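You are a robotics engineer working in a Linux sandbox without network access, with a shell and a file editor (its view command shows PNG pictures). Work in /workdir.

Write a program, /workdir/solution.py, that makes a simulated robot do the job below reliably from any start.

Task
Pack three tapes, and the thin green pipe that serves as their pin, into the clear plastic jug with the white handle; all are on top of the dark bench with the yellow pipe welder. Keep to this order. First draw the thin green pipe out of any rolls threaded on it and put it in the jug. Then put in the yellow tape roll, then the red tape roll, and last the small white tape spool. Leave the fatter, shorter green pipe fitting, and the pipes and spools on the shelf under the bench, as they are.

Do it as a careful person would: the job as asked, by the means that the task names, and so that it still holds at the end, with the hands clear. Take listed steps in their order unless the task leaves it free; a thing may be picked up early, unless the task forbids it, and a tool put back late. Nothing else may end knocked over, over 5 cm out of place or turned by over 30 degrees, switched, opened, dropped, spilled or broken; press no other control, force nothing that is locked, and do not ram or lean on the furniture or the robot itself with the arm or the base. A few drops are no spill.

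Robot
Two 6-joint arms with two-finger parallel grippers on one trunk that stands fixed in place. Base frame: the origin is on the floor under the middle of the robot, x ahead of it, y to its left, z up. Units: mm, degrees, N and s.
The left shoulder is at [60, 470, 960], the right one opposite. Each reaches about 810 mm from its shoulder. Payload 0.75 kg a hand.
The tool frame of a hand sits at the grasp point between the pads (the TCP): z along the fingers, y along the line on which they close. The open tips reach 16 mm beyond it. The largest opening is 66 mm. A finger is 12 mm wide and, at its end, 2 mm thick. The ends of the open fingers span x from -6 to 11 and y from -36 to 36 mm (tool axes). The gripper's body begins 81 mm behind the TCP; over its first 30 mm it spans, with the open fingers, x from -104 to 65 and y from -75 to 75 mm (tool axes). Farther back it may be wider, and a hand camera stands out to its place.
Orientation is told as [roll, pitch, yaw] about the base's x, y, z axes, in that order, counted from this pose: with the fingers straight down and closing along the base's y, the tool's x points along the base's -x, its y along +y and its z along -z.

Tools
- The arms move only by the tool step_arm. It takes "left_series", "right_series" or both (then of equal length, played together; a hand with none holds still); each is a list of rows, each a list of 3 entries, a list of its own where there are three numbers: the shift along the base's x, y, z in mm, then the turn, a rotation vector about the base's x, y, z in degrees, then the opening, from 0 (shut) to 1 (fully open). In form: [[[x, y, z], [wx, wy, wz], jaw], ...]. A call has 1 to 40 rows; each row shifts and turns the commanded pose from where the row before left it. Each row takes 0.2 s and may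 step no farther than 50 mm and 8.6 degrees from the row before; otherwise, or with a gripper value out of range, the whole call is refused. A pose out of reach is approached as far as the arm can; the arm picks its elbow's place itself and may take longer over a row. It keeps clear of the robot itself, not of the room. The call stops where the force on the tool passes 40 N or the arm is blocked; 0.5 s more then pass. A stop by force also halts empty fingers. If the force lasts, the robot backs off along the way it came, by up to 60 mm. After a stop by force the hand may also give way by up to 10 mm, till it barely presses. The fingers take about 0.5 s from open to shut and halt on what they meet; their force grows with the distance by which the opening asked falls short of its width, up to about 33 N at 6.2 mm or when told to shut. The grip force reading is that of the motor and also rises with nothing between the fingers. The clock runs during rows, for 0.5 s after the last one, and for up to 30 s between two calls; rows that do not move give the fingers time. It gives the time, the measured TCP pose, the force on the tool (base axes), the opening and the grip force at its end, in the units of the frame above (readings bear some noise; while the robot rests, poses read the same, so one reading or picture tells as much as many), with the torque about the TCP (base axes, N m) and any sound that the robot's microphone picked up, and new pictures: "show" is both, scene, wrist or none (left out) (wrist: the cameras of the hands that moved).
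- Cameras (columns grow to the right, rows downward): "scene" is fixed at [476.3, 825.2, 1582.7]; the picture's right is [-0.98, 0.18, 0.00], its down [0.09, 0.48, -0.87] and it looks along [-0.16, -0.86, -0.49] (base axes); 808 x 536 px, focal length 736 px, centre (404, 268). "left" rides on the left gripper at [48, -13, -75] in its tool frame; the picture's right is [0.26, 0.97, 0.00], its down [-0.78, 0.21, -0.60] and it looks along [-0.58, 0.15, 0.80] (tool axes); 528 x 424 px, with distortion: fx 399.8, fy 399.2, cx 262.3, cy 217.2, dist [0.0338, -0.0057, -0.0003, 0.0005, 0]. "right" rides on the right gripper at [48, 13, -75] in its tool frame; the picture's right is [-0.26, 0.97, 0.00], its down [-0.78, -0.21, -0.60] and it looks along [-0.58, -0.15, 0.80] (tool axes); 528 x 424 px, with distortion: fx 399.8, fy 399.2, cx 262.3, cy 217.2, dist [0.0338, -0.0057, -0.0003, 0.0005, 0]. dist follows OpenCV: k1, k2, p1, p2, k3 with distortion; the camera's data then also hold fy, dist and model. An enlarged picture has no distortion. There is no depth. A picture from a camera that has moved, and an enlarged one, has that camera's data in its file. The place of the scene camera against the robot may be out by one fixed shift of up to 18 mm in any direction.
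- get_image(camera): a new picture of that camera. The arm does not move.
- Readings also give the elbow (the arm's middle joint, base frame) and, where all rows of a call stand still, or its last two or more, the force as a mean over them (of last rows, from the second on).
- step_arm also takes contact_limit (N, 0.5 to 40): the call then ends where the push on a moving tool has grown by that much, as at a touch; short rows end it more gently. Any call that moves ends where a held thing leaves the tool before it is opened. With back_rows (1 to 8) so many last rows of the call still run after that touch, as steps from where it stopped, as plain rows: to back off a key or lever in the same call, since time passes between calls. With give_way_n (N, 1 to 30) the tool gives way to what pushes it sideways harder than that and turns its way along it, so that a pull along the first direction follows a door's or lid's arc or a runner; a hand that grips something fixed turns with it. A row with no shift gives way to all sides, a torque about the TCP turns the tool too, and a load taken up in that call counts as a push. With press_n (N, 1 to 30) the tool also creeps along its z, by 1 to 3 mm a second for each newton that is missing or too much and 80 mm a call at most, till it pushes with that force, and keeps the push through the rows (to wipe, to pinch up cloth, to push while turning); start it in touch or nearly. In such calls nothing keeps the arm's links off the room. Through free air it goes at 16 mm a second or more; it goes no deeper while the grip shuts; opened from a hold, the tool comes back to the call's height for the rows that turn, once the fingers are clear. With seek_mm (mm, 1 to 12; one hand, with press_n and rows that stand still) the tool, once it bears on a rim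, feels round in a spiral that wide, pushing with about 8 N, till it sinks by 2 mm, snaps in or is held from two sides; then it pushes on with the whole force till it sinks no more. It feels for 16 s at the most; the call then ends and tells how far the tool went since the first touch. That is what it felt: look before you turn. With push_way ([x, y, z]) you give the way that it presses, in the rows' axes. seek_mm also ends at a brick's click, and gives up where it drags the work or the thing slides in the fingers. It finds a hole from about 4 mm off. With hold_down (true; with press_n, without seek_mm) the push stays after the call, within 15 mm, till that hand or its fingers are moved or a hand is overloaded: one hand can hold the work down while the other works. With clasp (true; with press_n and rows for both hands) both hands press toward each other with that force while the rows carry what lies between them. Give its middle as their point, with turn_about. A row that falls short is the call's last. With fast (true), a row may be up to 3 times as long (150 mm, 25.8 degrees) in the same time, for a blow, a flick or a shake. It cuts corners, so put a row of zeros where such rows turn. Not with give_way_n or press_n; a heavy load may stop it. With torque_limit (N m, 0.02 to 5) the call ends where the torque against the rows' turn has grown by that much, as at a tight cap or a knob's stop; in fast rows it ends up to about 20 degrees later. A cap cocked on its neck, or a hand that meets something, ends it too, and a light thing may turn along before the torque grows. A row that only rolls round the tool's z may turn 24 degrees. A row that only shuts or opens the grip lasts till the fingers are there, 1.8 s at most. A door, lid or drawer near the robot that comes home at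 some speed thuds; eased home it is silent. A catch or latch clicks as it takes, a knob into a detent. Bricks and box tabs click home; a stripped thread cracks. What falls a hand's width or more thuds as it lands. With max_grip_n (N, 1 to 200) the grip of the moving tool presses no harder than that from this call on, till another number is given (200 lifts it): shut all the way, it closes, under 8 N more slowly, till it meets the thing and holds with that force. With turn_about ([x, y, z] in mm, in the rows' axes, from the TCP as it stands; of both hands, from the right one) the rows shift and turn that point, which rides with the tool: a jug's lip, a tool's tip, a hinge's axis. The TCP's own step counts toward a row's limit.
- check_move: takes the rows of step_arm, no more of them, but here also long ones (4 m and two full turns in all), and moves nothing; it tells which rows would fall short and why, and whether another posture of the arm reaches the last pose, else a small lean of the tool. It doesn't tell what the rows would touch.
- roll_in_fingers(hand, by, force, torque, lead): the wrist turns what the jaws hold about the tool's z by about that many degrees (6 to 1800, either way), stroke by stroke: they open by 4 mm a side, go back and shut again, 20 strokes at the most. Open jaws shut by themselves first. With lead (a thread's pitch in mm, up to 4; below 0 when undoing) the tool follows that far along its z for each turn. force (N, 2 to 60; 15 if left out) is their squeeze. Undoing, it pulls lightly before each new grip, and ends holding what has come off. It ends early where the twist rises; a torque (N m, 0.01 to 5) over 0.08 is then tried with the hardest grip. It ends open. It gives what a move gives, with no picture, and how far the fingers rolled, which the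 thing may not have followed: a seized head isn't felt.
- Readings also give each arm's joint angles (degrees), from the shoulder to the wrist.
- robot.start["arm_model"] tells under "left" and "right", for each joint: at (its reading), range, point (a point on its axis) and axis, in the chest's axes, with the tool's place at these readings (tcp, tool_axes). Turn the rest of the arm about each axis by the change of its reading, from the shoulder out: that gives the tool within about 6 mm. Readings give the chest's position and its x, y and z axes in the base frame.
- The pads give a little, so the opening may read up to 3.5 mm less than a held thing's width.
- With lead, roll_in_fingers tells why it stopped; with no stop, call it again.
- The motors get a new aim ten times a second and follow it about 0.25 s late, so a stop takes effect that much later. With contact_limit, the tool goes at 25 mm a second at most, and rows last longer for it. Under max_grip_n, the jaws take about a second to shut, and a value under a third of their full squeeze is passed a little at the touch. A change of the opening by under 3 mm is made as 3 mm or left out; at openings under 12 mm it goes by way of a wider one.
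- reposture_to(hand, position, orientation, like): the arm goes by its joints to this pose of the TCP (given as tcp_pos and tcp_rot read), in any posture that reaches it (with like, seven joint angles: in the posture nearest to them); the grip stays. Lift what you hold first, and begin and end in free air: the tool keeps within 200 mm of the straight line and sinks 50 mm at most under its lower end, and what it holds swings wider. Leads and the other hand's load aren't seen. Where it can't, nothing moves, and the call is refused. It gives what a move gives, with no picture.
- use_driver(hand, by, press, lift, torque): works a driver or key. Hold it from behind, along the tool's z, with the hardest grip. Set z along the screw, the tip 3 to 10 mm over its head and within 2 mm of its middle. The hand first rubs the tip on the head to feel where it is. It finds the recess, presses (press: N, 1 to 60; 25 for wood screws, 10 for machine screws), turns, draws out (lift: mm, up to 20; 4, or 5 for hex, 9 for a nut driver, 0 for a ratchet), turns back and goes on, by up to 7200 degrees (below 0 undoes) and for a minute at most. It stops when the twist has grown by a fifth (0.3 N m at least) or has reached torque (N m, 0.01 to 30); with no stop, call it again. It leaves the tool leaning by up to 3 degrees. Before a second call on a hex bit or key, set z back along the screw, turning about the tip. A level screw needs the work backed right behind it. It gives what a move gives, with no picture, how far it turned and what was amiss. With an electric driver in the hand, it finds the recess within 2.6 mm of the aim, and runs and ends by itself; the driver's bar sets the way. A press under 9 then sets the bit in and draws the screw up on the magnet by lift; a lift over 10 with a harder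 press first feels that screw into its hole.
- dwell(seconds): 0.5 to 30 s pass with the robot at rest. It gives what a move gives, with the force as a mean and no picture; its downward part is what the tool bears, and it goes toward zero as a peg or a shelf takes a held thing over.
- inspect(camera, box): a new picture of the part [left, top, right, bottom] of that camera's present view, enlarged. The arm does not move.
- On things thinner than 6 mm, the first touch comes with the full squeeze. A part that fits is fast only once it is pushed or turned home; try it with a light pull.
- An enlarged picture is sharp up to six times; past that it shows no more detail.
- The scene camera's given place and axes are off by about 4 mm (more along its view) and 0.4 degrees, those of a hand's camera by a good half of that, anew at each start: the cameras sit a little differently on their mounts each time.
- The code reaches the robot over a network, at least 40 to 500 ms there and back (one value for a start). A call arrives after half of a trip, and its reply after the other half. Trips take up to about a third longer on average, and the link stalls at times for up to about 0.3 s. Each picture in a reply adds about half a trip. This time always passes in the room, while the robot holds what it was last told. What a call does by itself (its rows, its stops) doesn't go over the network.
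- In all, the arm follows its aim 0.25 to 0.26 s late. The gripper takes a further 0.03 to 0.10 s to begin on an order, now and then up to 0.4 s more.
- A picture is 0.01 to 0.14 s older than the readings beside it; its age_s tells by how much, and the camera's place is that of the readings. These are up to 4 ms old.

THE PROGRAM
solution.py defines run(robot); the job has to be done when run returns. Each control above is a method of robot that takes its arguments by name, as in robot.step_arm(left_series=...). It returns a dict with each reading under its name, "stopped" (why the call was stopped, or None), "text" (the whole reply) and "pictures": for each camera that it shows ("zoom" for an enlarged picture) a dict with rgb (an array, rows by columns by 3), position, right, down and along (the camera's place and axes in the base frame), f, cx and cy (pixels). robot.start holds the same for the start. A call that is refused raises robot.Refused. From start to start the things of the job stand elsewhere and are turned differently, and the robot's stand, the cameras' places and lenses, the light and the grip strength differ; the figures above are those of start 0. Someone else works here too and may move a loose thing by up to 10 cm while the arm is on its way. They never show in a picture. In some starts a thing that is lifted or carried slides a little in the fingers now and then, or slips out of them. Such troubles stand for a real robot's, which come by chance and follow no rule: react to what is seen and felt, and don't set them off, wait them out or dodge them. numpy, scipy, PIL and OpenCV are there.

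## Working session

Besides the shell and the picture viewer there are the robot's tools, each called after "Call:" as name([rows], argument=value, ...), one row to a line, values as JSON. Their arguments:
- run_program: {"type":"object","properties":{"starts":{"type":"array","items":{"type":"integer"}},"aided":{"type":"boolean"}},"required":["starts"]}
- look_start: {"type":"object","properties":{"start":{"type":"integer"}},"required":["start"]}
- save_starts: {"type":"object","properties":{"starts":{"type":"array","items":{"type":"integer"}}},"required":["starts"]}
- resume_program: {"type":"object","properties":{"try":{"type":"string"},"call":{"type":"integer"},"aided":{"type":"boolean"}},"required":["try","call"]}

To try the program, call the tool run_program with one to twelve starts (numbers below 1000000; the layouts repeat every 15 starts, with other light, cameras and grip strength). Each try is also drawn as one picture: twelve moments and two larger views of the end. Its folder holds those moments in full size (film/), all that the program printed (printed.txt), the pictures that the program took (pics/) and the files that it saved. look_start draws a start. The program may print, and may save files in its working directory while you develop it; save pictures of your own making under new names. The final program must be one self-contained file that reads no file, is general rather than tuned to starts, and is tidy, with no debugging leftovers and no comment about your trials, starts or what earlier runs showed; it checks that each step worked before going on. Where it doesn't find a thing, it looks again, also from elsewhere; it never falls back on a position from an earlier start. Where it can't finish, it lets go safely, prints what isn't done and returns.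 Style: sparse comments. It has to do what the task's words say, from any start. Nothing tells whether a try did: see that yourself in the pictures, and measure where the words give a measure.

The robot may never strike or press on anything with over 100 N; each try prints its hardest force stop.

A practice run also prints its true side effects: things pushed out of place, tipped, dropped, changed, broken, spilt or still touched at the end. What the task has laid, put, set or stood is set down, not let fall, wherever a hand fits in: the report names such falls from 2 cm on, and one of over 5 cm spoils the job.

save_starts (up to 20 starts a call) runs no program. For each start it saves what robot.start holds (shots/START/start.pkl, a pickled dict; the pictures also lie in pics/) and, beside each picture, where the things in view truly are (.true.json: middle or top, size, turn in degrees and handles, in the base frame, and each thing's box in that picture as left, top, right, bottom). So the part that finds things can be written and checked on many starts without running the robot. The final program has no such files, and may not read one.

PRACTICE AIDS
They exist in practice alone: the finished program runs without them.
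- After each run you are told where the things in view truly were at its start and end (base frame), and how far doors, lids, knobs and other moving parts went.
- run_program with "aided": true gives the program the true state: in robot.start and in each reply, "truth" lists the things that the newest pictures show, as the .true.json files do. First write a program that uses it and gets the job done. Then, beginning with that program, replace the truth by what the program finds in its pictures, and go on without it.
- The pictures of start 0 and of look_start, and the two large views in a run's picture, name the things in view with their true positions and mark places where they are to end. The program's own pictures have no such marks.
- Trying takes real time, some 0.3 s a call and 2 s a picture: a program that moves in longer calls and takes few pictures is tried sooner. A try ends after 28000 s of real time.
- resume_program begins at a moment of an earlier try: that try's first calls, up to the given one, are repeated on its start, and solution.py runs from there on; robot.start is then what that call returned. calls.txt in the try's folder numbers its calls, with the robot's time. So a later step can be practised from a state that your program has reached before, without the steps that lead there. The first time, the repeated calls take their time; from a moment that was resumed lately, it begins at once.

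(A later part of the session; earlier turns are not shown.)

```bash
cd /workdir && cat src/a_base.py src/b_shapes.py src/c_view.py
```

```text
"""Packs the pipe and the three tapes into the jug.

Things are found by fitting their outlines to the hand cameras' pictures. Units are mm, degrees and N, in the base frame.
"""
import contextlib
import itertools

import cv2
import numpy as np
from scipy.spatial.transform import Rotation

ORDER = ("pipe", "yellow", "red", "white")
TOUCHABLE = ("bench",) + ORDER
OPEN = 66
UP = np.array([0.0, 0.0, 1.0])
FINGERS_DOWN = np.diag([-1.0, 1.0, -1.0])


class Setback(Exception):
    """A step did not work; the job looks again and retries."""


class Stop(Setback):
    """The robot has ended a move early."""


class Unfinished(Exception):
    """The job cannot go on."""


def unit(v):
    v = np.asarray(v, float)
    return v / np.maximum(np.linalg.norm(v, axis=-1, keepdims=True), 1e-9)


def dot(a, b):
    return (a * b).sum(-1)


def rotation(vector):
    return Rotation.from_rotvec(vector, degrees=True).as_matrix()


def turn_of(R):
    return Rotation.from_matrix(R).as_rotvec(degrees=True)


def level(degrees):
    a = np.radians(degrees)
    return np.stack([np.cos(a), np.sin(a), np.zeros_like(a)], -1)


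def heading_of(v):
    return np.degrees(np.arctan2(v[..., 1], v[..., 0]))


def frame_along(z):
    z = unit(z)
    x = unit(np.cross(np.where(abs(z[..., 1:2]) < 0.9, [0, 1, 0], [1, 0, 0]), z))
    return np.stack([x, np.cross(z, x), z], -1)


def ramp(x, zero, one):
    return np.clip((x - zero) / (one - zero), 0, 1)


def grid(*axes):
    return [a.ravel() for a in np.meshgrid(*axes, indexing="ij")]


def length(v):
    return np.linalg.norm(v, axis=-1)


def angle_between(a, b):
    return np.degrees(np.arccos(np.clip(dot(unit(a), unit(b)), -1, 1)))


def within_span(p):
    """Whether one of the hands could get to a place on the bench."""
    x, y = p[..., 0], abs(p[..., 1])
    return (np.hypot(x - 60, y - 470) < 730) & (x > 220) & (x < 640) & (y < 520)


def over(x, start, scale):
    """A cost that sets in where x passes start, in the direction of scale."""
    return np.maximum((x - start) / scale, 0) ** 2


def euler(*angles):
    return Rotation.from_euler("ZYZ", np.stack(np.broadcast_arrays(*angles), -1), degrees=True).as_matrix()


def hand_axes(heading, tilt, spin=0):
    """Tool axes with the fingers leaning from straight down toward a heading."""
    return euler(heading, -np.asarray(tilt), spin) @ FINGERS_DOWN


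def placed(points, p, R):
    return p[..., None, :] + points @ np.swapaxes(R, -1, -2)


def shifted(p, R, error):
    return p + error[:3], rotation(error[3:]) @ R


def held(p, R, pose):
    """A pose in the axes of a hand at p and R."""
    return R.T @ (pose[0] - p), R.T @ pose[1]


def carried(p, R, hold):
    return p + R @ hold[0], R @ hold[1]
def cylinder_distance(q, radius, hole, height):
    r = np.hypot(q[..., 0], q[..., 1])
    a, b = np.maximum(r - radius, hole - r), abs(q[..., 2]) - height / 2
    return np.hypot(np.maximum(a, 0), np.maximum(b, 0)) + np.minimum(np.maximum(a, b), 0)


def box_points(box, step):
    q = np.stack(grid(*(np.linspace(lo, hi, int((hi - lo) / step) + 2) for lo, hi in box.T)), -1)
    return q[((q == box[0]) | (q == box[1])).any(1)]


def circle(radius, z, step):
    n = max(8, int(2 * np.pi * radius / step))
    out = level(np.arange(n) * 360 / n)
    return radius * out + z * UP, np.cross(UP, out), out, 2 * np.pi * radius / n


def side_lines(eye, low, high, height, step):
    n = max(2, int(height / step))
    t = np.tile((np.arange(n) + 0.5) / n, 2)
    radius = low + (high - low) * (eye[:, 2] / height + 0.5)
    cosine = radius / np.maximum(np.hypot(eye[:, 0], eye[:, 1]), 1e-6)
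    half = np.degrees(np.arccos(np.clip(cosine, -1, 1)))
    out = level(heading_of(eye)[:, None] + half[:, None] * np.repeat([-1, 1], n))
    q = (low + (high - low) * t)[:, None] * out + (t[:, None] - 0.5) * height * UP
    return q, unit((high - low) * out + height * UP), out, height / n * (cosine < 1)[:, None]


def join(eye, parts, clear_parts):
    """Outline points, their outward normals across the view, their lengths, and which are of clear plastic."""
    points, normals, lengths, clear = [], [], [], []
    for k, (q, along, out, ds) in enumerate(parts):
        across = np.cross(along, unit(eye[:, None] - q))
        points.append(np.broadcast_to(q, across.shape))
        normals.append(unit(across) * np.sign(dot(across, out))[..., None])
        lengths.append(ds * length(across))
        clear.append(np.full(across.shape[1], k < clear_parts))
    return np.hstack(points), np.hstack(normals), np.hstack(lengths), np.hstack(clear)


class Ring:
    """A roll, spool or pipe: a hollow cylinder about its own z."""

    def __init__(self, colour, radius, hole, height, core, floors):
        self.colour, self.radius, self.hole, self.height = colour, radius, hole, height
        self.core, self.floors, self.mark, self.mark_size = core, floors, np.zeros(3), radius
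        levels = np.linspace(-0.5, 0.5, int(height / 20) + 2) * height
        self.points = np.vstack([circle(radius, z, 12)[0] for z in levels])

    def distance(self, q):
        return cylinder_distance(q, self.radius, self.hole, self.height)

    def rest_height(self, R):
        return self.height / 2 * abs(R[..., 2, 2]) + self.radius * length(R[..., 2, :2])

    def stances(self):
        """Ways to stand, the likeliest first: axes, and the heights over the bench of what it may stand on."""
        slim = self.height > 2 * self.radius
        return [(np.eye(3)[None], self.floors), (euler(np.arange(0, 180, 10), 90, 0), [0, 18] if slim else [0]),
                (euler(*grid(np.arange(0, 360, 20), [30, 50, 72] if slim else [18, 36, 65]), 0), [0])]

    def outline(self, eye, step):
        parts = [side_lines(eye, self.radius, self.radius, self.height, step)]
        for end in (-1, 1):
            q, along, out, ds = circle(self.radius, end * self.height / 2, step)
            cap = end * eye[:, None, 2] > self.height / 2
            wall = dot(out, eye[:, None] - q) > 0
            parts.append((q, along, out + end * UP, ds * (cap != wall)))
        if self.core:
            q, along, out, ds = circle(self.core, 0, step)
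            face = np.sign(eye[:, None, 2:]) * self.height / 2 * UP
            facing = (abs(eye[:, 2:]) - self.height / 2) / length(eye)[:, None]
            parts.append((q + face, along, -out, ds * ramp(facing, 0.1, 0.3)))
        return join(eye, parts, 0)


class Jug:
    """A clear, slightly conical beaker with a white handle toward its own x."""

    colour, radius, foot, height, wall, floor, tube = "white", 58.4, 51.0, 150.0, 2.0, 4.0, 6.0
    handle = np.array([[58, 0, 53.8], [83, 0, 53.8], [90, 0, 51], [93, 0, 43], [93, 0, -25],
                       [90, 0, -33], [83, 0, -36.2], [55, 0, -36.2]], float)
    points = np.vstack([circle(radius, height / 2, 20)[0], circle(foot, -height / 2, 20)[0], handle])
    mark, mark_size, floors = handle[3:5].mean(0), tube, [0]

    def stances(self):
        return [(euler(np.arange(0, 360, 12), 0, 0), self.floors)]

    def rest_height(self, R):
        return self.height / 2 * R[..., 2, 2]

    def distance(self, q):
        lo, hi = self.handle.min(0) - self.tube, self.handle.max(0) + self.tube
        grip = length(q - np.clip(q, [0, lo[1], -self.height / 2], hi))
        return np.minimum(cylinder_distance(q, self.radius, -self.radius, self.height), grip)

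    def lowest(self, off_axis, margin):
        """How far over its foot a point can be let down, this far from the axis."""
        wall = (off_axis + margin + self.wall - self.foot) / (self.radius - self.foot) * self.height
        return np.clip(wall, self.floor, self.height + margin)

    def outline(self, eye, step):
        foot, rim = self.foot - self.wall / 2, self.radius - self.wall / 2
        body = [side_lines(eye, foot, rim, self.height, step), circle(rim, self.height / 2, step)]
        q, along, out, ds = circle(foot, -self.height / 2, step)
        body.append((q, along, out, ds * (dot(out, eye[:, None] - q) > 0)))
        lengths = np.r_[0, np.cumsum(length(np.diff(self.handle, axis=0)))]
        s = np.arange(step / 4, lengths[-1], step / 2)
        line = np.stack([np.interp(s, lengths, c) for c in self.handle.T], -1)
        along = unit(np.gradient(line, axis=0))
        out = unit(np.cross(along, eye[:, None] - line))
        return join(eye, body + [(line + k * self.tube * out, along, k * out, step / 2) for k in (-1, 1)], len(body))


class Fitting(Ring):
    def stances(self):
        return super().stances()[:1]


SHAPES = {"jug": Jug(),
          "yellow": Ring("yellow", 31, 16, 19, 20.3, [0, 17.7, 36]),
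          "pipe": Ring("green", 9.9, 6.5, 110, None, [0]),
          "red": Ring("red", 31, 16, 19, 20.3, [0, 17.2, 36]),
          "white": Ring("white", 28, 10, 16.5, 12.5, [0, 19, 38]),
          "fitting": Fitting("green", 20, 12, 24, None, [0, 20, 40, 60, 80])}

# A finger's cross-sections in tool axes: z, least x, greatest x, inner and outer face beyond half the opening.
FINGER = np.array([[16, -2, 9, 0, 2], [0, -6.5, 12, 0.5, 9], [-20, -14, 17, 2.5, 17],
                   [-45, -25, 27, 5, 26], [-55, -26, 28, 6, 27], [-73, -19, 19, 6, 27]], float)
FINGER_BOXES = [np.array([[a[1], a[3], a[0] - 12], [a[2], a[4], a[0] + 10]]) for a in FINGER[1:5]]
# The right hand's rail, cameras, motor and wrist as boxes in tool axes.
HAND = np.array([[[-22, -75, -96], [22, 75, -73]], [[20, -1, -100], [66, 27, -70]], [[-115, -22, -134], [-20, 22, -92]],
                 [[-38, -38, -135], [32, 38, -96]], [[-32, -34, -225], [32, 34, -135]]], float)


def finger_points(opening, sign, heights, across=2):
    z, u, v = grid(heights, np.linspace(0, 1, across), [0, 1])
    x0, x1, inner, outer = (np.interp(-z, -FINGER[:, 0], c) for c in FINGER.T[1:])
    return np.stack([x0 + u * (x1 - x0), sign * (opening / 2 + inner + v * (outer - inner)), z], -1)
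class View:
    """One picture with its colour maps."""

    def __init__(self, picture):
        rgb = picture["rgb"].astype(np.float32)
        self.f, self.centre = picture["f"], np.array([picture["cx"], picture["cy"]], float)
        if picture.get("dist") is not None:
            K = np.array([[self.f, 0, picture["cx"]], [0, picture["fy"], picture["cy"]], [0, 0, 1]])
            square, size = K.copy(), rgb.shape[1::-1]
            square[1, 1] = self.f
            maps = cv2.initUndistortRectifyMap(K, np.array(picture["dist"]), None, square, size, cv2.CV_32FC1)
            rgb = cv2.remap(rgb, *maps, cv2.INTER_LINEAR, borderMode=cv2.BORDER_REPLICATE)
        self.eye = np.array(picture["position"], float)
        self.axes = Rotation.from_matrix(np.transpose([picture[k] for k in ("right", "down", "along")])).as_matrix()
        self.told = self.eye, self.axes
        self.rgb = cv2.GaussianBlur(rgb, (0, 0), 0.8)
        hue, sat, val = cv2.split(cv2.cvtColor(self.rgb / 255, cv2.COLOR_RGB2HSV))
        vivid = ramp(val, 0.05, 0.12)
        self.colour = {
            "yellow": ramp(hue, 31, 41) * ramp(hue, 85, 70) * ramp(sat, 0.33, 0.52) * vivid,
            "red": ramp(abs((hue + 178) % 360 - 180), 18, 10) * ramp(sat, 0.42, 0.62) * vivid,
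            "green": ramp(hue, 85, 108) * ramp(hue, 180, 163) * ramp(sat, 0.19, 0.35) * vivid,
            "white": np.log(self.rgb.min(2) + 12) / 0.5}
        self.pale = ramp(sat, 0.42, 0.3)
        self.light = np.log(self.rgb.mean(2) + 25)
        self.open = np.zeros(hue.shape, np.float32)
        self.open[2:-2, 2:-2] = 1

    def correct(self, pivot, shift, turn):
        self.eye, self.axes = pivot + shift + turn @ (self.told[0] - pivot), turn @ self.told[1]

    def project(self, points):
        q = (points - self.eye) @ self.axes
        return self.centre + self.f * q[..., :2] / np.maximum(q[..., 2:], 1)

    def pixel(self, point):
        return np.maximum((point - self.eye) @ self.axes[:, 2], 20) / self.f

    def overlooks(self, points):
        """Whether points are seen against the bench rather than against the room."""
        return unit(self.eye - points)[..., 2] > 0.3

    def cover(self, points):
        """Masks a finger. Its place in the picture is known only roughly, so its darkness marks the edge."""
        points = points[(points - self.eye) @ self.axes[:, 2] > 8]
        hull, square = np.zeros_like(self.open), np.ones((29, 29))
        cv2.fillConvexPoly(hull, cv2.convexHull(np.clip(self.project(points), -9000, 9000).astype(np.int32)), 1)
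        dark = self.light < np.median(self.light[hull > 0]) + 0.45
        finger = np.maximum(cv2.erode(hull, square), cv2.dilate(hull, square) * dark)
        self.open *= 1 - cv2.dilate(finger, square[:5, :5])

    def sample(self, image, points):
        uv = self.project(points).astype(np.float32)
        flat = np.resize(uv, (-(-uv.size // 2048), 1024, 2))
        values = cv2.remap(image, flat, None, cv2.INTER_LINEAR)
        return values.reshape(-1, *image.shape[2:])[:uv.size // 2].reshape(uv.shape[:-1] + image.shape[2:])

    def colour_step(self, colour, inner, outer):
        step = self.sample(self.colour[colour], inner) - self.sample(self.colour[colour], outer)
        return np.clip(step, 0, 1) * (self.sample(self.pale, inner) if colour == "white" else 1)

    def outline(self, shape, p, R, step):
        q, n, span, clear = shape.outline(np.einsum("nji,nj->ni", R, self.eye - p), step)
        back = R.transpose(0, 2, 1)
        return p[:, None] + q @ back, n @ back, span, clear

    def exposed(self, shape, p, R, others, step):
        """The outline at one pose, and which of its points no other thing hides."""
        q, n, span, clear = self.outline(shape, p[None], R[None], step)
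        keep = span[0] > 0
        q, n, span, clear = q[0, keep], n[0, keep], span[0, keep], clear[keep]
        bare = np.ones(len(q), bool)
        steps = np.geomspace(3, max(length(self.eye - p) - 40, 10), 36)
        sight = q[:, None] + unit(self.eye - q)[:, None] * steps[:, None]
        for distance in others:
            bare &= distance(sight).min(1) > -0.7
        return q, n, span, clear, bare

    def in_view(self, shape, p, R, others, spread):
        """The least share of the coloured outline that shows, over shifts across the line of sight."""
        shares = []
        for shift in frame_along(p - self.eye).T[[0, 1, 0, 1]] * spread * np.c_[[1, 1, -1, -1]]:
            q, _, span, clear, bare = self.exposed(shape, p + shift, R, others, 6)
            shares.append((span * bare * self.sample(self.open, q))[~clear].sum() / (span[~clear].sum() + 1e-6))
        return min(shares)

    def score(self, colour, q, n, span, gap):
        seen = span * self.sample(self.open, q + gap * n) * self.sample(self.open, q - gap * n)
        hits = seen * self.colour_step(colour, q - gap * n, q + gap * n)
        return hits.sum(-1) / (0.6 * seen.sum(-1) + 0.4 * span.sum(-1) + 1e-6)

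    def scores(self, shape, p, R, gap):
        """How well each of many rough poses matches the picture."""
        scores = []
        for k in range(0, len(p), 2000):
            q, n, span, clear = self.outline(shape, p[k:k + 2000], R[k:k + 2000], 12)
            scores.append(self.score(shape.colour, q[:, ~clear], n[:, ~clear], span[:, ~clear], gap))
        return np.concatenate(scores)

    def blobs(self, shape, points):
        """How much a spot of a shape's colour and size stands out at each point."""
        image, values = self.colour[shape.colour], np.zeros(len(points))
        sizes = np.exp2(np.log2(shape.mark_size / self.pixel(points)).round())
        for size in np.unique(sizes[sizes < 200]):
            shrink = max(1.0, size / 4)
            small = cv2.resize(image, None, fx=1 / shrink, fy=1 / shrink, interpolation=cv2.INTER_AREA)
            near, wide = (cv2.GaussianBlur(small, (0, 0), k * size / shrink) for k in (0.7, 2.2))
            values[sizes == size] = self.sample(cv2.resize(near - wide, image.shape[::-1]), points[sizes == size])
        return values

    def guesses(self, shape, axes, floors, places, count):
        """The best rough poses over places on the bench, each apart from the others."""
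        marks = np.vstack([places + (floor + shape.rest_height(axes).mean() + shape.mark[2]) * UP for floor in floors])
        strength = self.blobs(shape, marks)
        best = np.argsort(-strength)[:min(18000 // len(axes), 5000, (strength > 0.015).sum())]
        if len(best):
            mark, R = grid(best, np.arange(len(axes)))
            rise = shape.rest_height(axes) - shape.rest_height(axes).mean()
            p, R = marks[mark] + rise[R, None] * UP - axes[R] @ shape.mark, axes[R]
            score = self.scores(shape, p, R, max(3.0, 1.5 * self.pixel(marks[best[0]])))
            for _ in range(count):
                k = score.argmax()
                if score[k] > 0.12:
                    yield p[k], R[k]
                score[length(p - p[k]) < 15] = 0

    def nearby(self, shape, p, R, others, spread):
        """The best match among shifts across the line of sight."""
        q, n, span, clear, bare = self.exposed(shape, p, R, others, 6)
        keep, stride = bare & ~clear, max(1.5, spread / 5)
        if not keep.any():
            return p
        steps = np.arange(-np.ceil(3 * spread / stride), np.ceil(3 * spread / stride) + 1) * stride
        shifts = np.stack(grid(steps, steps, [0]), -1) @ frame_along(p - self.eye).T
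        gap = max(stride, 1.5 * self.pixel(p))
        score = self.score(shape.colour, q[keep] + shifts[:, None], n[keep], span[keep], gap)
        return p + shifts[(score - 0.012 * (length(shifts) / spread) ** 2).argmax()]

    def edges(self, shape, p, R, reach, others):
        """Edge strength along the normals of a shape's outline."""
        pixel = self.pixel(p)
        q, n, span, clear, bare = self.exposed(shape, p, R, others, max(2.5, 2 * pixel))
        stride = max(0.35 * pixel, reach / 40)
        t = np.arange(-np.ceil(reach / stride), np.ceil(reach / stride) + 1) * stride
        at = q[:, None] + t[:, None] * n[:, None]
        near, far = max(0.8 * pixel, stride) * n[:, None], max(2 * pixel, 0.9) * n[:, None]
        slope = np.linalg.norm(self.sample(self.rgb, at + near) - self.sample(self.rgb, at - near), axis=-1)
        strength = self.colour_step(shape.colour, at - far, at + far) * ramp(slope, 2, 10)
        if clear.any():
            faint = abs(self.sample(self.light, at + near) - self.sample(self.light, at - near))
            slope[clear] = faint[clear]
            strength[clear] = 0.6 * ramp(faint[clear], 0.008, 0.05)
        peak = np.zeros(slope.shape, bool)
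        peak[:, 1:-1] = (slope[:, 1:-1] > slope[:, :-2]) & (slope[:, 1:-1] >= slope[:, 2:])
        free = self.sample(self.open, at + far) * self.sample(self.open, at - far)
        return q, n, t, strength * peak * free, span * bare * free[:, len(t) // 2], span, clear

    def fit(self, shape, p, R, others=(), sway=4.0, reach=6.0):
        """Refines a pose on the picture's edges; sway is the doubt about its tilt in degrees."""
        start, R0, pixel = p, R, self.pixel(p)
        doubt = np.diag(1 / np.square([40, 40, 40, sway, sway, 30]))
        for width in np.geomspace(max(reach, 4 * pixel), max(1.5, 2.5 * pixel), 4):
            pose = p, R
            q, n, t, strength, seen, span, clear = self.edges(shape, p, R, width, others)
            J = np.hstack([n, np.radians(np.cross(q - p, n))])
            own = np.kron(np.eye(2), R)
            prior, pull = own @ doubt @ own.T, np.r_[start - p, turn_of(R0 @ R.T)]
            change = np.zeros(6)
            for sigma in np.geomspace(width / 1.5, width / 4, 6):
                like = strength ** 2 * np.exp(-0.5 * ((t - (J @ change)[:, None]) / sigma) ** 2)
                mass = like.sum(1)
                weight = seen / 10 * mass / (mass + 0.15) / (0.25 + 0.25 * pixel ** 2)
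                information = J.T @ (weight[:, None] * J)
                offsets = like @ t / (mass + 1e-9)
                change = np.linalg.solve(information + prior, J.T @ (weight * offsets) + prior @ pull)
            p, R = p + change[:3], rotation(change[3:]) @ R
        miss, close = abs(t - (J @ change)[:, None]), max(0.8, 1.2 * pixel)
        hit = (strength * (miss < close)).max(1, initial=0)
        if clear.any():
            _, _, t, strength, *_ = self.edges(shape, *pose, 8 * close, others)
            hit -= clear * 0.7 * (strength * (abs(t) > 2 * close)).sum(1) / 6
        match = [(hit * seen)[part].sum() / (seen[part].sum() + 1e-6) for part in (~clear, clear)]
        shown = [seen[part].sum() / (span[part].sum() + 1e-6) for part in (~clear, clear)]
        noise = np.diag(np.repeat([0.4 + pixel ** 2, 0.5], 3))
        noise[:3, :3] += np.outer(p - self.eye, p - self.eye) / 80 ** 2
        information = np.linalg.solve(np.eye(6) + information @ noise, information)
        return Sighting(p, R, information, match, shown, seen[~clear].sum() / pixel)


class Sighting:
    """A fitted pose. Match and shown are shares of the coloured outline, and of the clear one."""

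    def __init__(self, p, R, information, match, shown, pixels):
        self.p, self.R, self.information = p, R, information
        self.enough = shown[0] > 0.3 or pixels > 170
        self.shown = np.mean(shown) if shown[1] > 0 else shown[0]
        self.match = match[0]
        if shown[1] > 0:
            self.match = (shown[0] * match[0] + shown[1] * min(2 * match[1], 0.75)) / (shown[0] + shown[1])
        self.evidence = (self.match - 0.3) * self.shown
```

```bash
cd /workdir && cat src/d_world.py
```

```text
class Belief:
    """A Kalman filter over the things' poses, the bench's height and the arms' errors. An arm's error is made of
    the offsets of its joints, a part that drifts with its posture, and the error of its camera's mount."""

    DRIFT = np.repeat([2.5, 0.6], 3)
    ARM = np.r_[1.1, 0.3, 0.3, 2.8, 1.2, 1.9, DRIFT, np.repeat([1.8, 0.3], 3)]

    def __init__(self):
        doubts = {"left": self.ARM, "right": self.ARM, "bench": [30], **{name: np.zeros(6) for name in SHAPES}}
        parts = np.split(np.eye(sum(map(len, doubts.values()))), np.cumsum([len(d) for d in doubts.values()]))
        self.part = dict(zip(doubts, parts))
        self.spread = np.diag(np.concatenate(list(doubts.values())) ** 2.0)
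        self.state, self.pose = 860 * self.part["bench"][0], {}

    def blur(self, part, keep, doubt):
        fade = 1 - (1 - keep) * part.sum(0)
        self.state = fade * self.state
        self.spread = np.outer(fade, fade) * self.spread + part.T @ np.diag(np.square(doubt)) @ part

    def doubt(self, H):
        return np.sqrt(np.diag(H @ self.spread @ H.T))

    def weight(self, H, information):
        return np.linalg.solve(information @ H @ self.spread @ H.T + np.eye(len(H)), information)

    def surprise(self, H, information, residual):
        return residual @ self.weight(H, information) @ residual

    def update(self, H, information, residual):
        gain = self.spread @ H.T @ self.weight(H, information)
        change = gain @ residual
        self.state, self.spread = self.state + change, self.spread - gain @ H @ self.spread
        self.spread = (self.spread + self.spread.T) / 2
        for name, (p, R) in self.pose.items():
            shift, turn = np.split(self.part[name] @ change, 2)
            self.pose[name] = p + shift, rotation(turn) @ R


class World:
    """What the robot knows of the bench, and the looking that keeps it up to date."""

    def __init__(self, robot):
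        self.robot, self.reply, self.belief = robot, robot.start, Belief()
        self.pose, self.lost, self.resting, self.packed = self.belief.pose, set(SHAPES), set(), []
        self.arms = {side: Arm(self, side) for side in ("left", "right")}
        self.back, self.first_eye, self.home = 0, {}, {}

    @property
    def bench(self):
        return self.belief.part["bench"][0] @ self.belief.state

    def other(self, arm):
        return self.arms["left" if arm.side == "right" else "right"]

    def loose(self):
        """The things that are neither held nor packed."""
        taken = set(self.packed).union(*(arm.load for arm in self.arms.values()))
        return [name for name in SHAPES if name not in taken]

    def call(self, tool, **options):
        before = {arm: arm.read("joint angles") for arm in self.arms.values()}
        try:
            reply = getattr(self.robot, tool)(**options)
        except self.robot.Refused as refusal:
            raise Setback(str(refusal)) from refusal
        self.reply = {**self.reply, **reply}
        for arm, angles in before.items():
            keep = np.exp(-length(arm.read("joint angles") - angles) / 250)
            self.belief.blur(self.belief.part[arm.side][6:12], keep, np.sqrt(1 - keep ** 2) * Belief.DRIFT)
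        self.calibrate()
        return reply

    def calibrate(self):
        for arm in self.arms.values():
            arm.offsets, arm.drift, _ = np.split(self.belief.part[arm.side] @ self.belief.state, 3)
            arm.error = self.errors(arm, 0) @ self.belief.state

    def errors(self, arm, mount):
        """How the hand's error, or with mount that of its camera, follows from the filter's state."""
        camera = mount * np.kron(np.eye(2), arm.reading()[1])
        return np.hstack([arm.jacobian(), np.eye(6), camera]) @ self.belief.part[arm.side]

    def place(self, name, pose, mm, degrees):
        self.pose[name] = pose
        self.belief.blur(self.belief.part[name], 0, np.repeat([mm, degrees], 3))
        self.resting.discard(name)

    def touch(self, names, mm, degrees):
        for name in names:
            self.belief.blur(self.belief.part[name], 1, np.repeat([mm, degrees], 3))
            self.resting.discard(name)

    def drop(self, arm):
        """What has left a hand is to be sought on the bench below it."""
        poses = {name: carried(*arm.pose(), hold) for name, hold in arm.load.items()}
        fall = min(p[2] - SHAPES[name].rest_height(R) for name, (p, R) in poses.items()) - self.bench
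        for name, (p, R) in poses.items():
            self.place(name, (p - fall * UP, R), 10, 8)
        self.lost.update(poses)
        arm.load = {}

    def distance_to(self, name):
        p, R = self.pose[name]
        return lambda q: SHAPES[name].distance((q - p) @ R)

    def obstacles(self, arm):
        """Behind the things the bench is taken to be full of tools. The fitting sits on a stand."""
        other = self.other(arm)
        yield "bench", lambda q: q[..., 2] - self.bench - (SHAPES["jug"].height if "jug" in self.lost else 0)
        yield "tools", lambda q: length(np.maximum(q[..., ::2] * [-1, 1] + [self.back, -self.bench - 100], 0))
        yield "arm", lambda q: other.whole_distance(q) - 8
        for name in self.loose():
            if name == "fitting" and name in self.pose:
                yield name, lambda q: cylinder_distance(q - self.pose["fitting"][0] + 88 * UP, 26, -26, 200)
            elif name in self.pose:
                yield name, self.distance_to(name)

    def middle(self):
        """The point on the bench around which things are sought."""
        return np.r_[self.home["yellow"][:2] + [-15, 200] if "yellow" in self.home else [430, 0], self.bench + 60]

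    def front(self):
        """How near to the robot the bench is known to reach."""
        return min(self.home["yellow"][0], self.home["jug"][0] - 12)

    def spots(self, height):
        """Places along the bench, no nearer to its edge than the stack or the jug was found."""
        x, y = self.home["yellow"][:2]
        depths = np.arange(x, max(self.front(), x - 45) - 1, -15)
        return np.stack(grid(depths, y + np.arange(-60, 370, 20.0), [height]), -1)

    def view(self, arm):
        view = View(self.call("get_image", camera=arm.side)["pictures"][arm.side])
        self.aim(view, arm)
        for sign in (-1, 1):
            view.cover(placed(finger_points(arm.read("gripper_width"), sign, FINGER[:5, 0]), *arm.pose()))
        return view

    def aim(self, view, arm):
        self.calibrate()
        shift, turn = np.split(self.errors(arm, 1) @ self.belief.state, 2)
        view.correct(arm.reading()[0], shift, rotation(turn))

    def screens(self, arm, name):
        """What may hide parts of a thing from a hand's camera. Whatever a roll lies on hides the pipe as well."""
        for each in self.arms.values():
            self.pose.update({thing: carried(*each.pose(), hold) for thing, hold in each.load.items()})
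        solid = [k for k in self.pose if k not in (name, "jug", *self.packed, *self.lost)]
        screens = [self.distance_to(k) for k in solid] + [lambda q: self.other(arm).whole_distance(q) - 3]
        for p, R in (self.pose[k] for k in solid if k in ORDER[1:] and k in self.loose() and name == "pipe"):
            if abs(R[2, 2]) > 0.95:
                screens.append(lambda q, p=p: cylinder_distance(q - p + 30 * UP, 28, -28, 60))
        return screens

    def sensitivity(self, arm, name):
        lever = np.eye(6)
        lever[:3, 3:] = np.radians(np.cross(np.eye(3), self.pose[name][0] - arm.reading()[0])).T
        return self.belief.part[name] - lever @ self.errors(arm, 1)

    def evidence(self, arm, name, sighting):
        p, R = self.pose[name]
        return self.sensitivity(arm, name), sighting.information, np.r_[sighting.p - p, turn_of(sighting.R @ R.T)]

    def track(self, view, arm, name):
        """A sighting where the thing is thought to be, or None, and whether the picture shows that it is not there.
        A middling match shows neither."""
        shape, (p, R), screens = SHAPES[name], self.pose[name], self.screens(arm, name)
        doubt = self.belief.doubt(self.sensitivity(arm, name))
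        spread, best = np.clip(doubt[:3].max(), 8 if name == "jug" else 4, 20), 0
        for start in (view.nearby(shape, p, R, screens, spread), p):
            sighting = view.fit(shape, start, R, screens, np.clip(doubt[3:5].max(), 4, 12))
            best = max(best, sighting.match)
            if (sighting.match > (0.48 if shape.colour == "white" or name in self.lost else 0.4)
                    and self.belief.surprise(*self.evidence(arm, name, sighting)) < 25):
                return sighting if sighting.enough else None, False
        telling = not 0.33 < best < 0.55 and (name != "jug" or view.overlooks(p))
        return None, telling and view.in_view(shape, p, R, screens, 2 * spread) > 0.55

    def pin(self, view, screens):
        """The pipe, if it is seen to run through a roll."""
        for name, offset in (("yellow", 10), ("red", 28), ("white", 47)):
            if name in self.loose() and name not in self.lost:
                p, R = self.pose[name]
                for start in (p + offset * R[:, 2], p - offset * R[:, 2]):
                    sighting = view.fit(SHAPES["pipe"], start, R, screens, 3, 9)
                    floor = sighting.p[2] - SHAPES["pipe"].rest_height(sighting.R) - min(self.bench, p[2] - 45)
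                    off_axis = length(np.cross(sighting.p - p, R[:, 2]))
                    if sighting.match > 0.48 and sighting.enough and off_axis < 14 and floor > -12:
                        return sighting

    def search(self, view, name, near, radius, screens=()):
        """The most convincing sighting of a thing on the bench around a point, or in the jug there."""
        shape, found, inside = SHAPES[name], [], radius < SHAPES["jug"].radius
        places = np.stack(grid(*[np.arange(-radius, radius, 4.0)] * 2, [0]), -1)
        places = places[length(places) < radius] + np.r_[near[:2], self.bench]
        framed = (abs(view.project(places) - view.centre) < view.centre + 40 / view.pixel(places)[:, None]).all(1)
        places = places[framed & view.overlooks(places + (name == "jug") * shape.height / 2 * UP) & within_span(places)]
        leeway = 10 + 2 * self.belief.doubt(self.belief.part["bench"])[0]
        for order, (axes, floors) in enumerate(shape.stances() if len(places) else ()):
            floors = [0, 20, 40, 60] if inside else floors
            for p, R in view.guesses(shape, axes, floors, places, 8 if name == "jug" else 3):
                sighting = view.fit(shape, p, R, screens, 10 if order else 3, 9)
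                floor, slack = sighting.p[2] - shape.rest_height(sighting.R) - self.bench, leeway + 15 * view.pixel(p)
                standing = -slack < floor < max(floors) + 20 * (order > 0) + slack
                close = length((sighting.p - near)[:2]) < radius + 30
                if standing and close and self.convincing(view, name, sighting, order, inside):
                    found.append((sighting.evidence - 0.06 * order - 0.08 * length((p - near)[:2]) / radius, sighting))
            if any(each.evidence > 0.3 for _, each in found):
                break
        best = max(found, key=lambda pair: pair[0])[1] if found else None
        return self.swivelled(view, best, screens) if best and name == "jug" else best

    def swivelled(self, view, sighting, screens):
        """The handle alone hardly tells how the jug is turned, so other turns about it are tried."""
        jug = SHAPES["jug"]
        turned = rotation(np.array([-21, -14, -7, 7, 14, 21])[:, None] * UP) @ sighting.R
        fits = [view.fit(jug, sighting.p + (sighting.R - R) @ jug.mark, R, screens, 3) for R in turned]
        return max([sighting, *fits], key=lambda each: each.evidence)

    def convincing(self, view, name, sighting, order, inside):
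        """Many bright strips look like the spool's side, and the two green things look like each other."""
        if not within_span(sighting.p):
            return False
        end_on = abs(unit(view.eye - sighting.p) @ sighting.R[:, 2])
        if name == "white" and end_on < 0.4 or name == "pipe" and end_on > 0.88:
            return False
        twin = {"pipe": "fitting", "fitting": "pipe"}.get(name)
        ray = view.eye + np.linspace(0.6, 1.4, 41)[:, None] * (sighting.p - view.eye)
        if twin in self.pose and twin not in self.lost and self.distance_to(twin)(ray).min() < 10:
            return False
        if name == "jug":
            return sighting.match > 0.48 and sighting.shown > 0.45 and angle_between(sighting.R[:, 2], UP) < 9
        least_shown = 0.6 if order or name == "fitting" else 0.28
        return sighting.match > (0.4 if inside else 0.54) and sighting.shown > least_shown

    def rest(self, name):
        """A thing that seems to stand flat on the bench, or on rolls, is taken to do so exactly."""
        (p, R), part = self.pose[name], self.belief.part[name]
        axis = R[:, 2] * np.sign(R[2, 2])
        H, information = np.vstack([part[2] - self.belief.part["bench"], part[3:5]]), np.diag([0.7, 3, 3])
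        residuals = [np.r_[self.bench + floor + SHAPES[name].height / 2 - p[2], np.degrees(np.cross(axis, UP))[:2]]
                     for floor in SHAPES[name].floors]
        likely = [r for r in residuals if self.belief.surprise(H, information, r) < 14]
        if len(likely) == 1 and axis[2] > 0.97 and name != "fitting":
            self.belief.update(H, information, likely[0])
            self.resting.add(name)

    def beneath(self, name):
        p = self.pose[name][0]
        return [k for k in ORDER[1:] if k in self.loose() and k in self.pose and length((self.pose[k][0] - p)[:2]) < 25
                and self.pose[k][0][2] < p[2] - 8]

    def threaded(self):
        """The rolls that the pipe runs through, from the top one down."""
        if "pipe" not in self.pose or "pipe" in self.packed:
            return []
        axis = placed(np.arange(-55, 56, 5)[:, None] * UP, *self.pose["pipe"])
        poses = {name: self.pose[name] for name in ORDER[1:] if name in self.pose}
        names = [name for name, (p, R) in poses.items() if cylinder_distance((axis - p) @ R, 27, -27, 12).min() < 0]
        return sorted(names, key=lambda name: -poses[name][0][2])

    def top_roll(self):
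        rolls = self.threaded()
        if not rolls:
            raise Setback("the pipe is not seen in any roll")
        return rolls[0]

    def lose(self, name):
        """What lay under a thing or ran through it is in doubt with it."""
        self.lost.update([name, *self.beneath(name) * (name in ORDER[1:]), *["pipe"] * (name in self.threaded()[:1])])

    def suppose_beneath(self, name):
        """A roll that lies high is taken to hide those that come later and have not been seen."""
        p, R = self.pose[name]
        for later in ORDER[ORDER.index(name) + 1:]:
            p = p - 18 * UP
            if p[2] > self.bench and later in self.lost and abs(R[2, 2]) > 0.95:
                self.place(later, (p, np.eye(3)), 5, 3)

    def sight(self, view, arm, name, near):
        """Follows a known thing in a picture. Seeks it where it ought to show and does not, or where it is wanted.
        A doubtful find counts only once it has been followed from another viewpoint."""
        if name in self.pose:
            sighting, gone = self.track(view, arm, name)
            if sighting:
                return sighting
            if gone and name not in self.lost and name != "fitting":
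                self.lose(name)
                near = near or (self.pose[name][0], 135)
        screens = self.screens(arm, name)
        pinned = name == "pipe" and name in self.lost and self.pin(view, screens)
        sighting = pinned or near and self.search(view, name, *near, screens)
        if not sighting or name not in self.lost and sighting.evidence < 0.22:
            return None
        if name not in self.lost:
            self.lose(name)
        if name == "jug":
            doubtful = sighting.evidence < 0.36 and length(sighting.p - self.home.get(name, 0)) > 30
        else:
            doubtful = name in self.home and not pinned
        self.first_eye[name] = view.eye if doubtful else np.zeros(3)
        self.place(name, (sighting.p, sighting.R), 40, 15)
        return sighting

    def accept(self, name):
        self.lost.discard(name)
        self.first_eye.pop(name, None)
        self.back = max(self.back, self.pose[name][0][0] + {"jug": 65, "fitting": 0}.get(name, 100))
        if name not in self.resting:
            self.rest(name)
        if name in ORDER[1:]:
            self.suppose_beneath(name)
        if name not in self.home or length(self.home[name] - self.pose[name][0]) < 15:
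            self.home[name] = self.pose[name][0]

    def look(self, arm, **wanted):
        """The things seen in a new picture. Wanted ones come with a point and a radius to search."""
        view, seen = self.view(arm), []
        for name in sorted(self.loose(), key=lambda name: name in self.lost):
            sighting = self.sight(view, arm, name, wanted.get(name))
            if sighting:
                self.belief.update(*self.evidence(arm, name, sighting))
                if length(view.eye - self.first_eye.get(name, 0)) > 60:
                    self.accept(name)
                else:
                    self.lost.add(name)
                self.aim(view, arm)
                seen.append(name)
        for name in arm.load:
            sighting = self.track_held(view, arm, name)
            if sighting.match > 0.5 and sighting.shown > 0.25:
                arm.load[name] = held(*arm.pose(), (sighting.p, sighting.R))
                seen.append(name)
        return seen

    def check(self, arm):
        """Looks, with the other hand if that is aloft, whether something has been moved."""
        before, other = {name: self.pose[name][0] for name in self.loose() if name not in self.lost}, self.other(arm)
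        wanted = {"jug": (before["jug"], 135)} if "jug" in before else {}
        seen = self.look(other if other.aloft() else arm, **wanted)
        for name, p in before.items():
            if name == "jug" and name in self.lost or name in seen and length(self.pose[name][0] - p) > 16:
                raise Setback(f"the {name} one has been moved")

    def track_held(self, view, arm, name):
        shape, screens = SHAPES[name], self.screens(arm, name)
        p, R = self.pose[name]
        return view.fit(shape, view.nearby(shape, p, R, screens, 4), R, screens, 10)

    def in_jug(self, name):
        p, R = self.pose["jug"]
        offset = (self.pose[name][0] - p) @ R
        return length(offset[:2]) < SHAPES["jug"].radius - 8 and offset[2] < SHAPES["jug"].height / 2 - 20

    def hint(self, name):
        """Where the scene camera seems to see a thing."""
        view = View(self.call("get_image", camera="scene")["pictures"]["scene"])
        sighting = self.search(view, name, self.middle(), 420)
        return sighting.p if sighting else None
```

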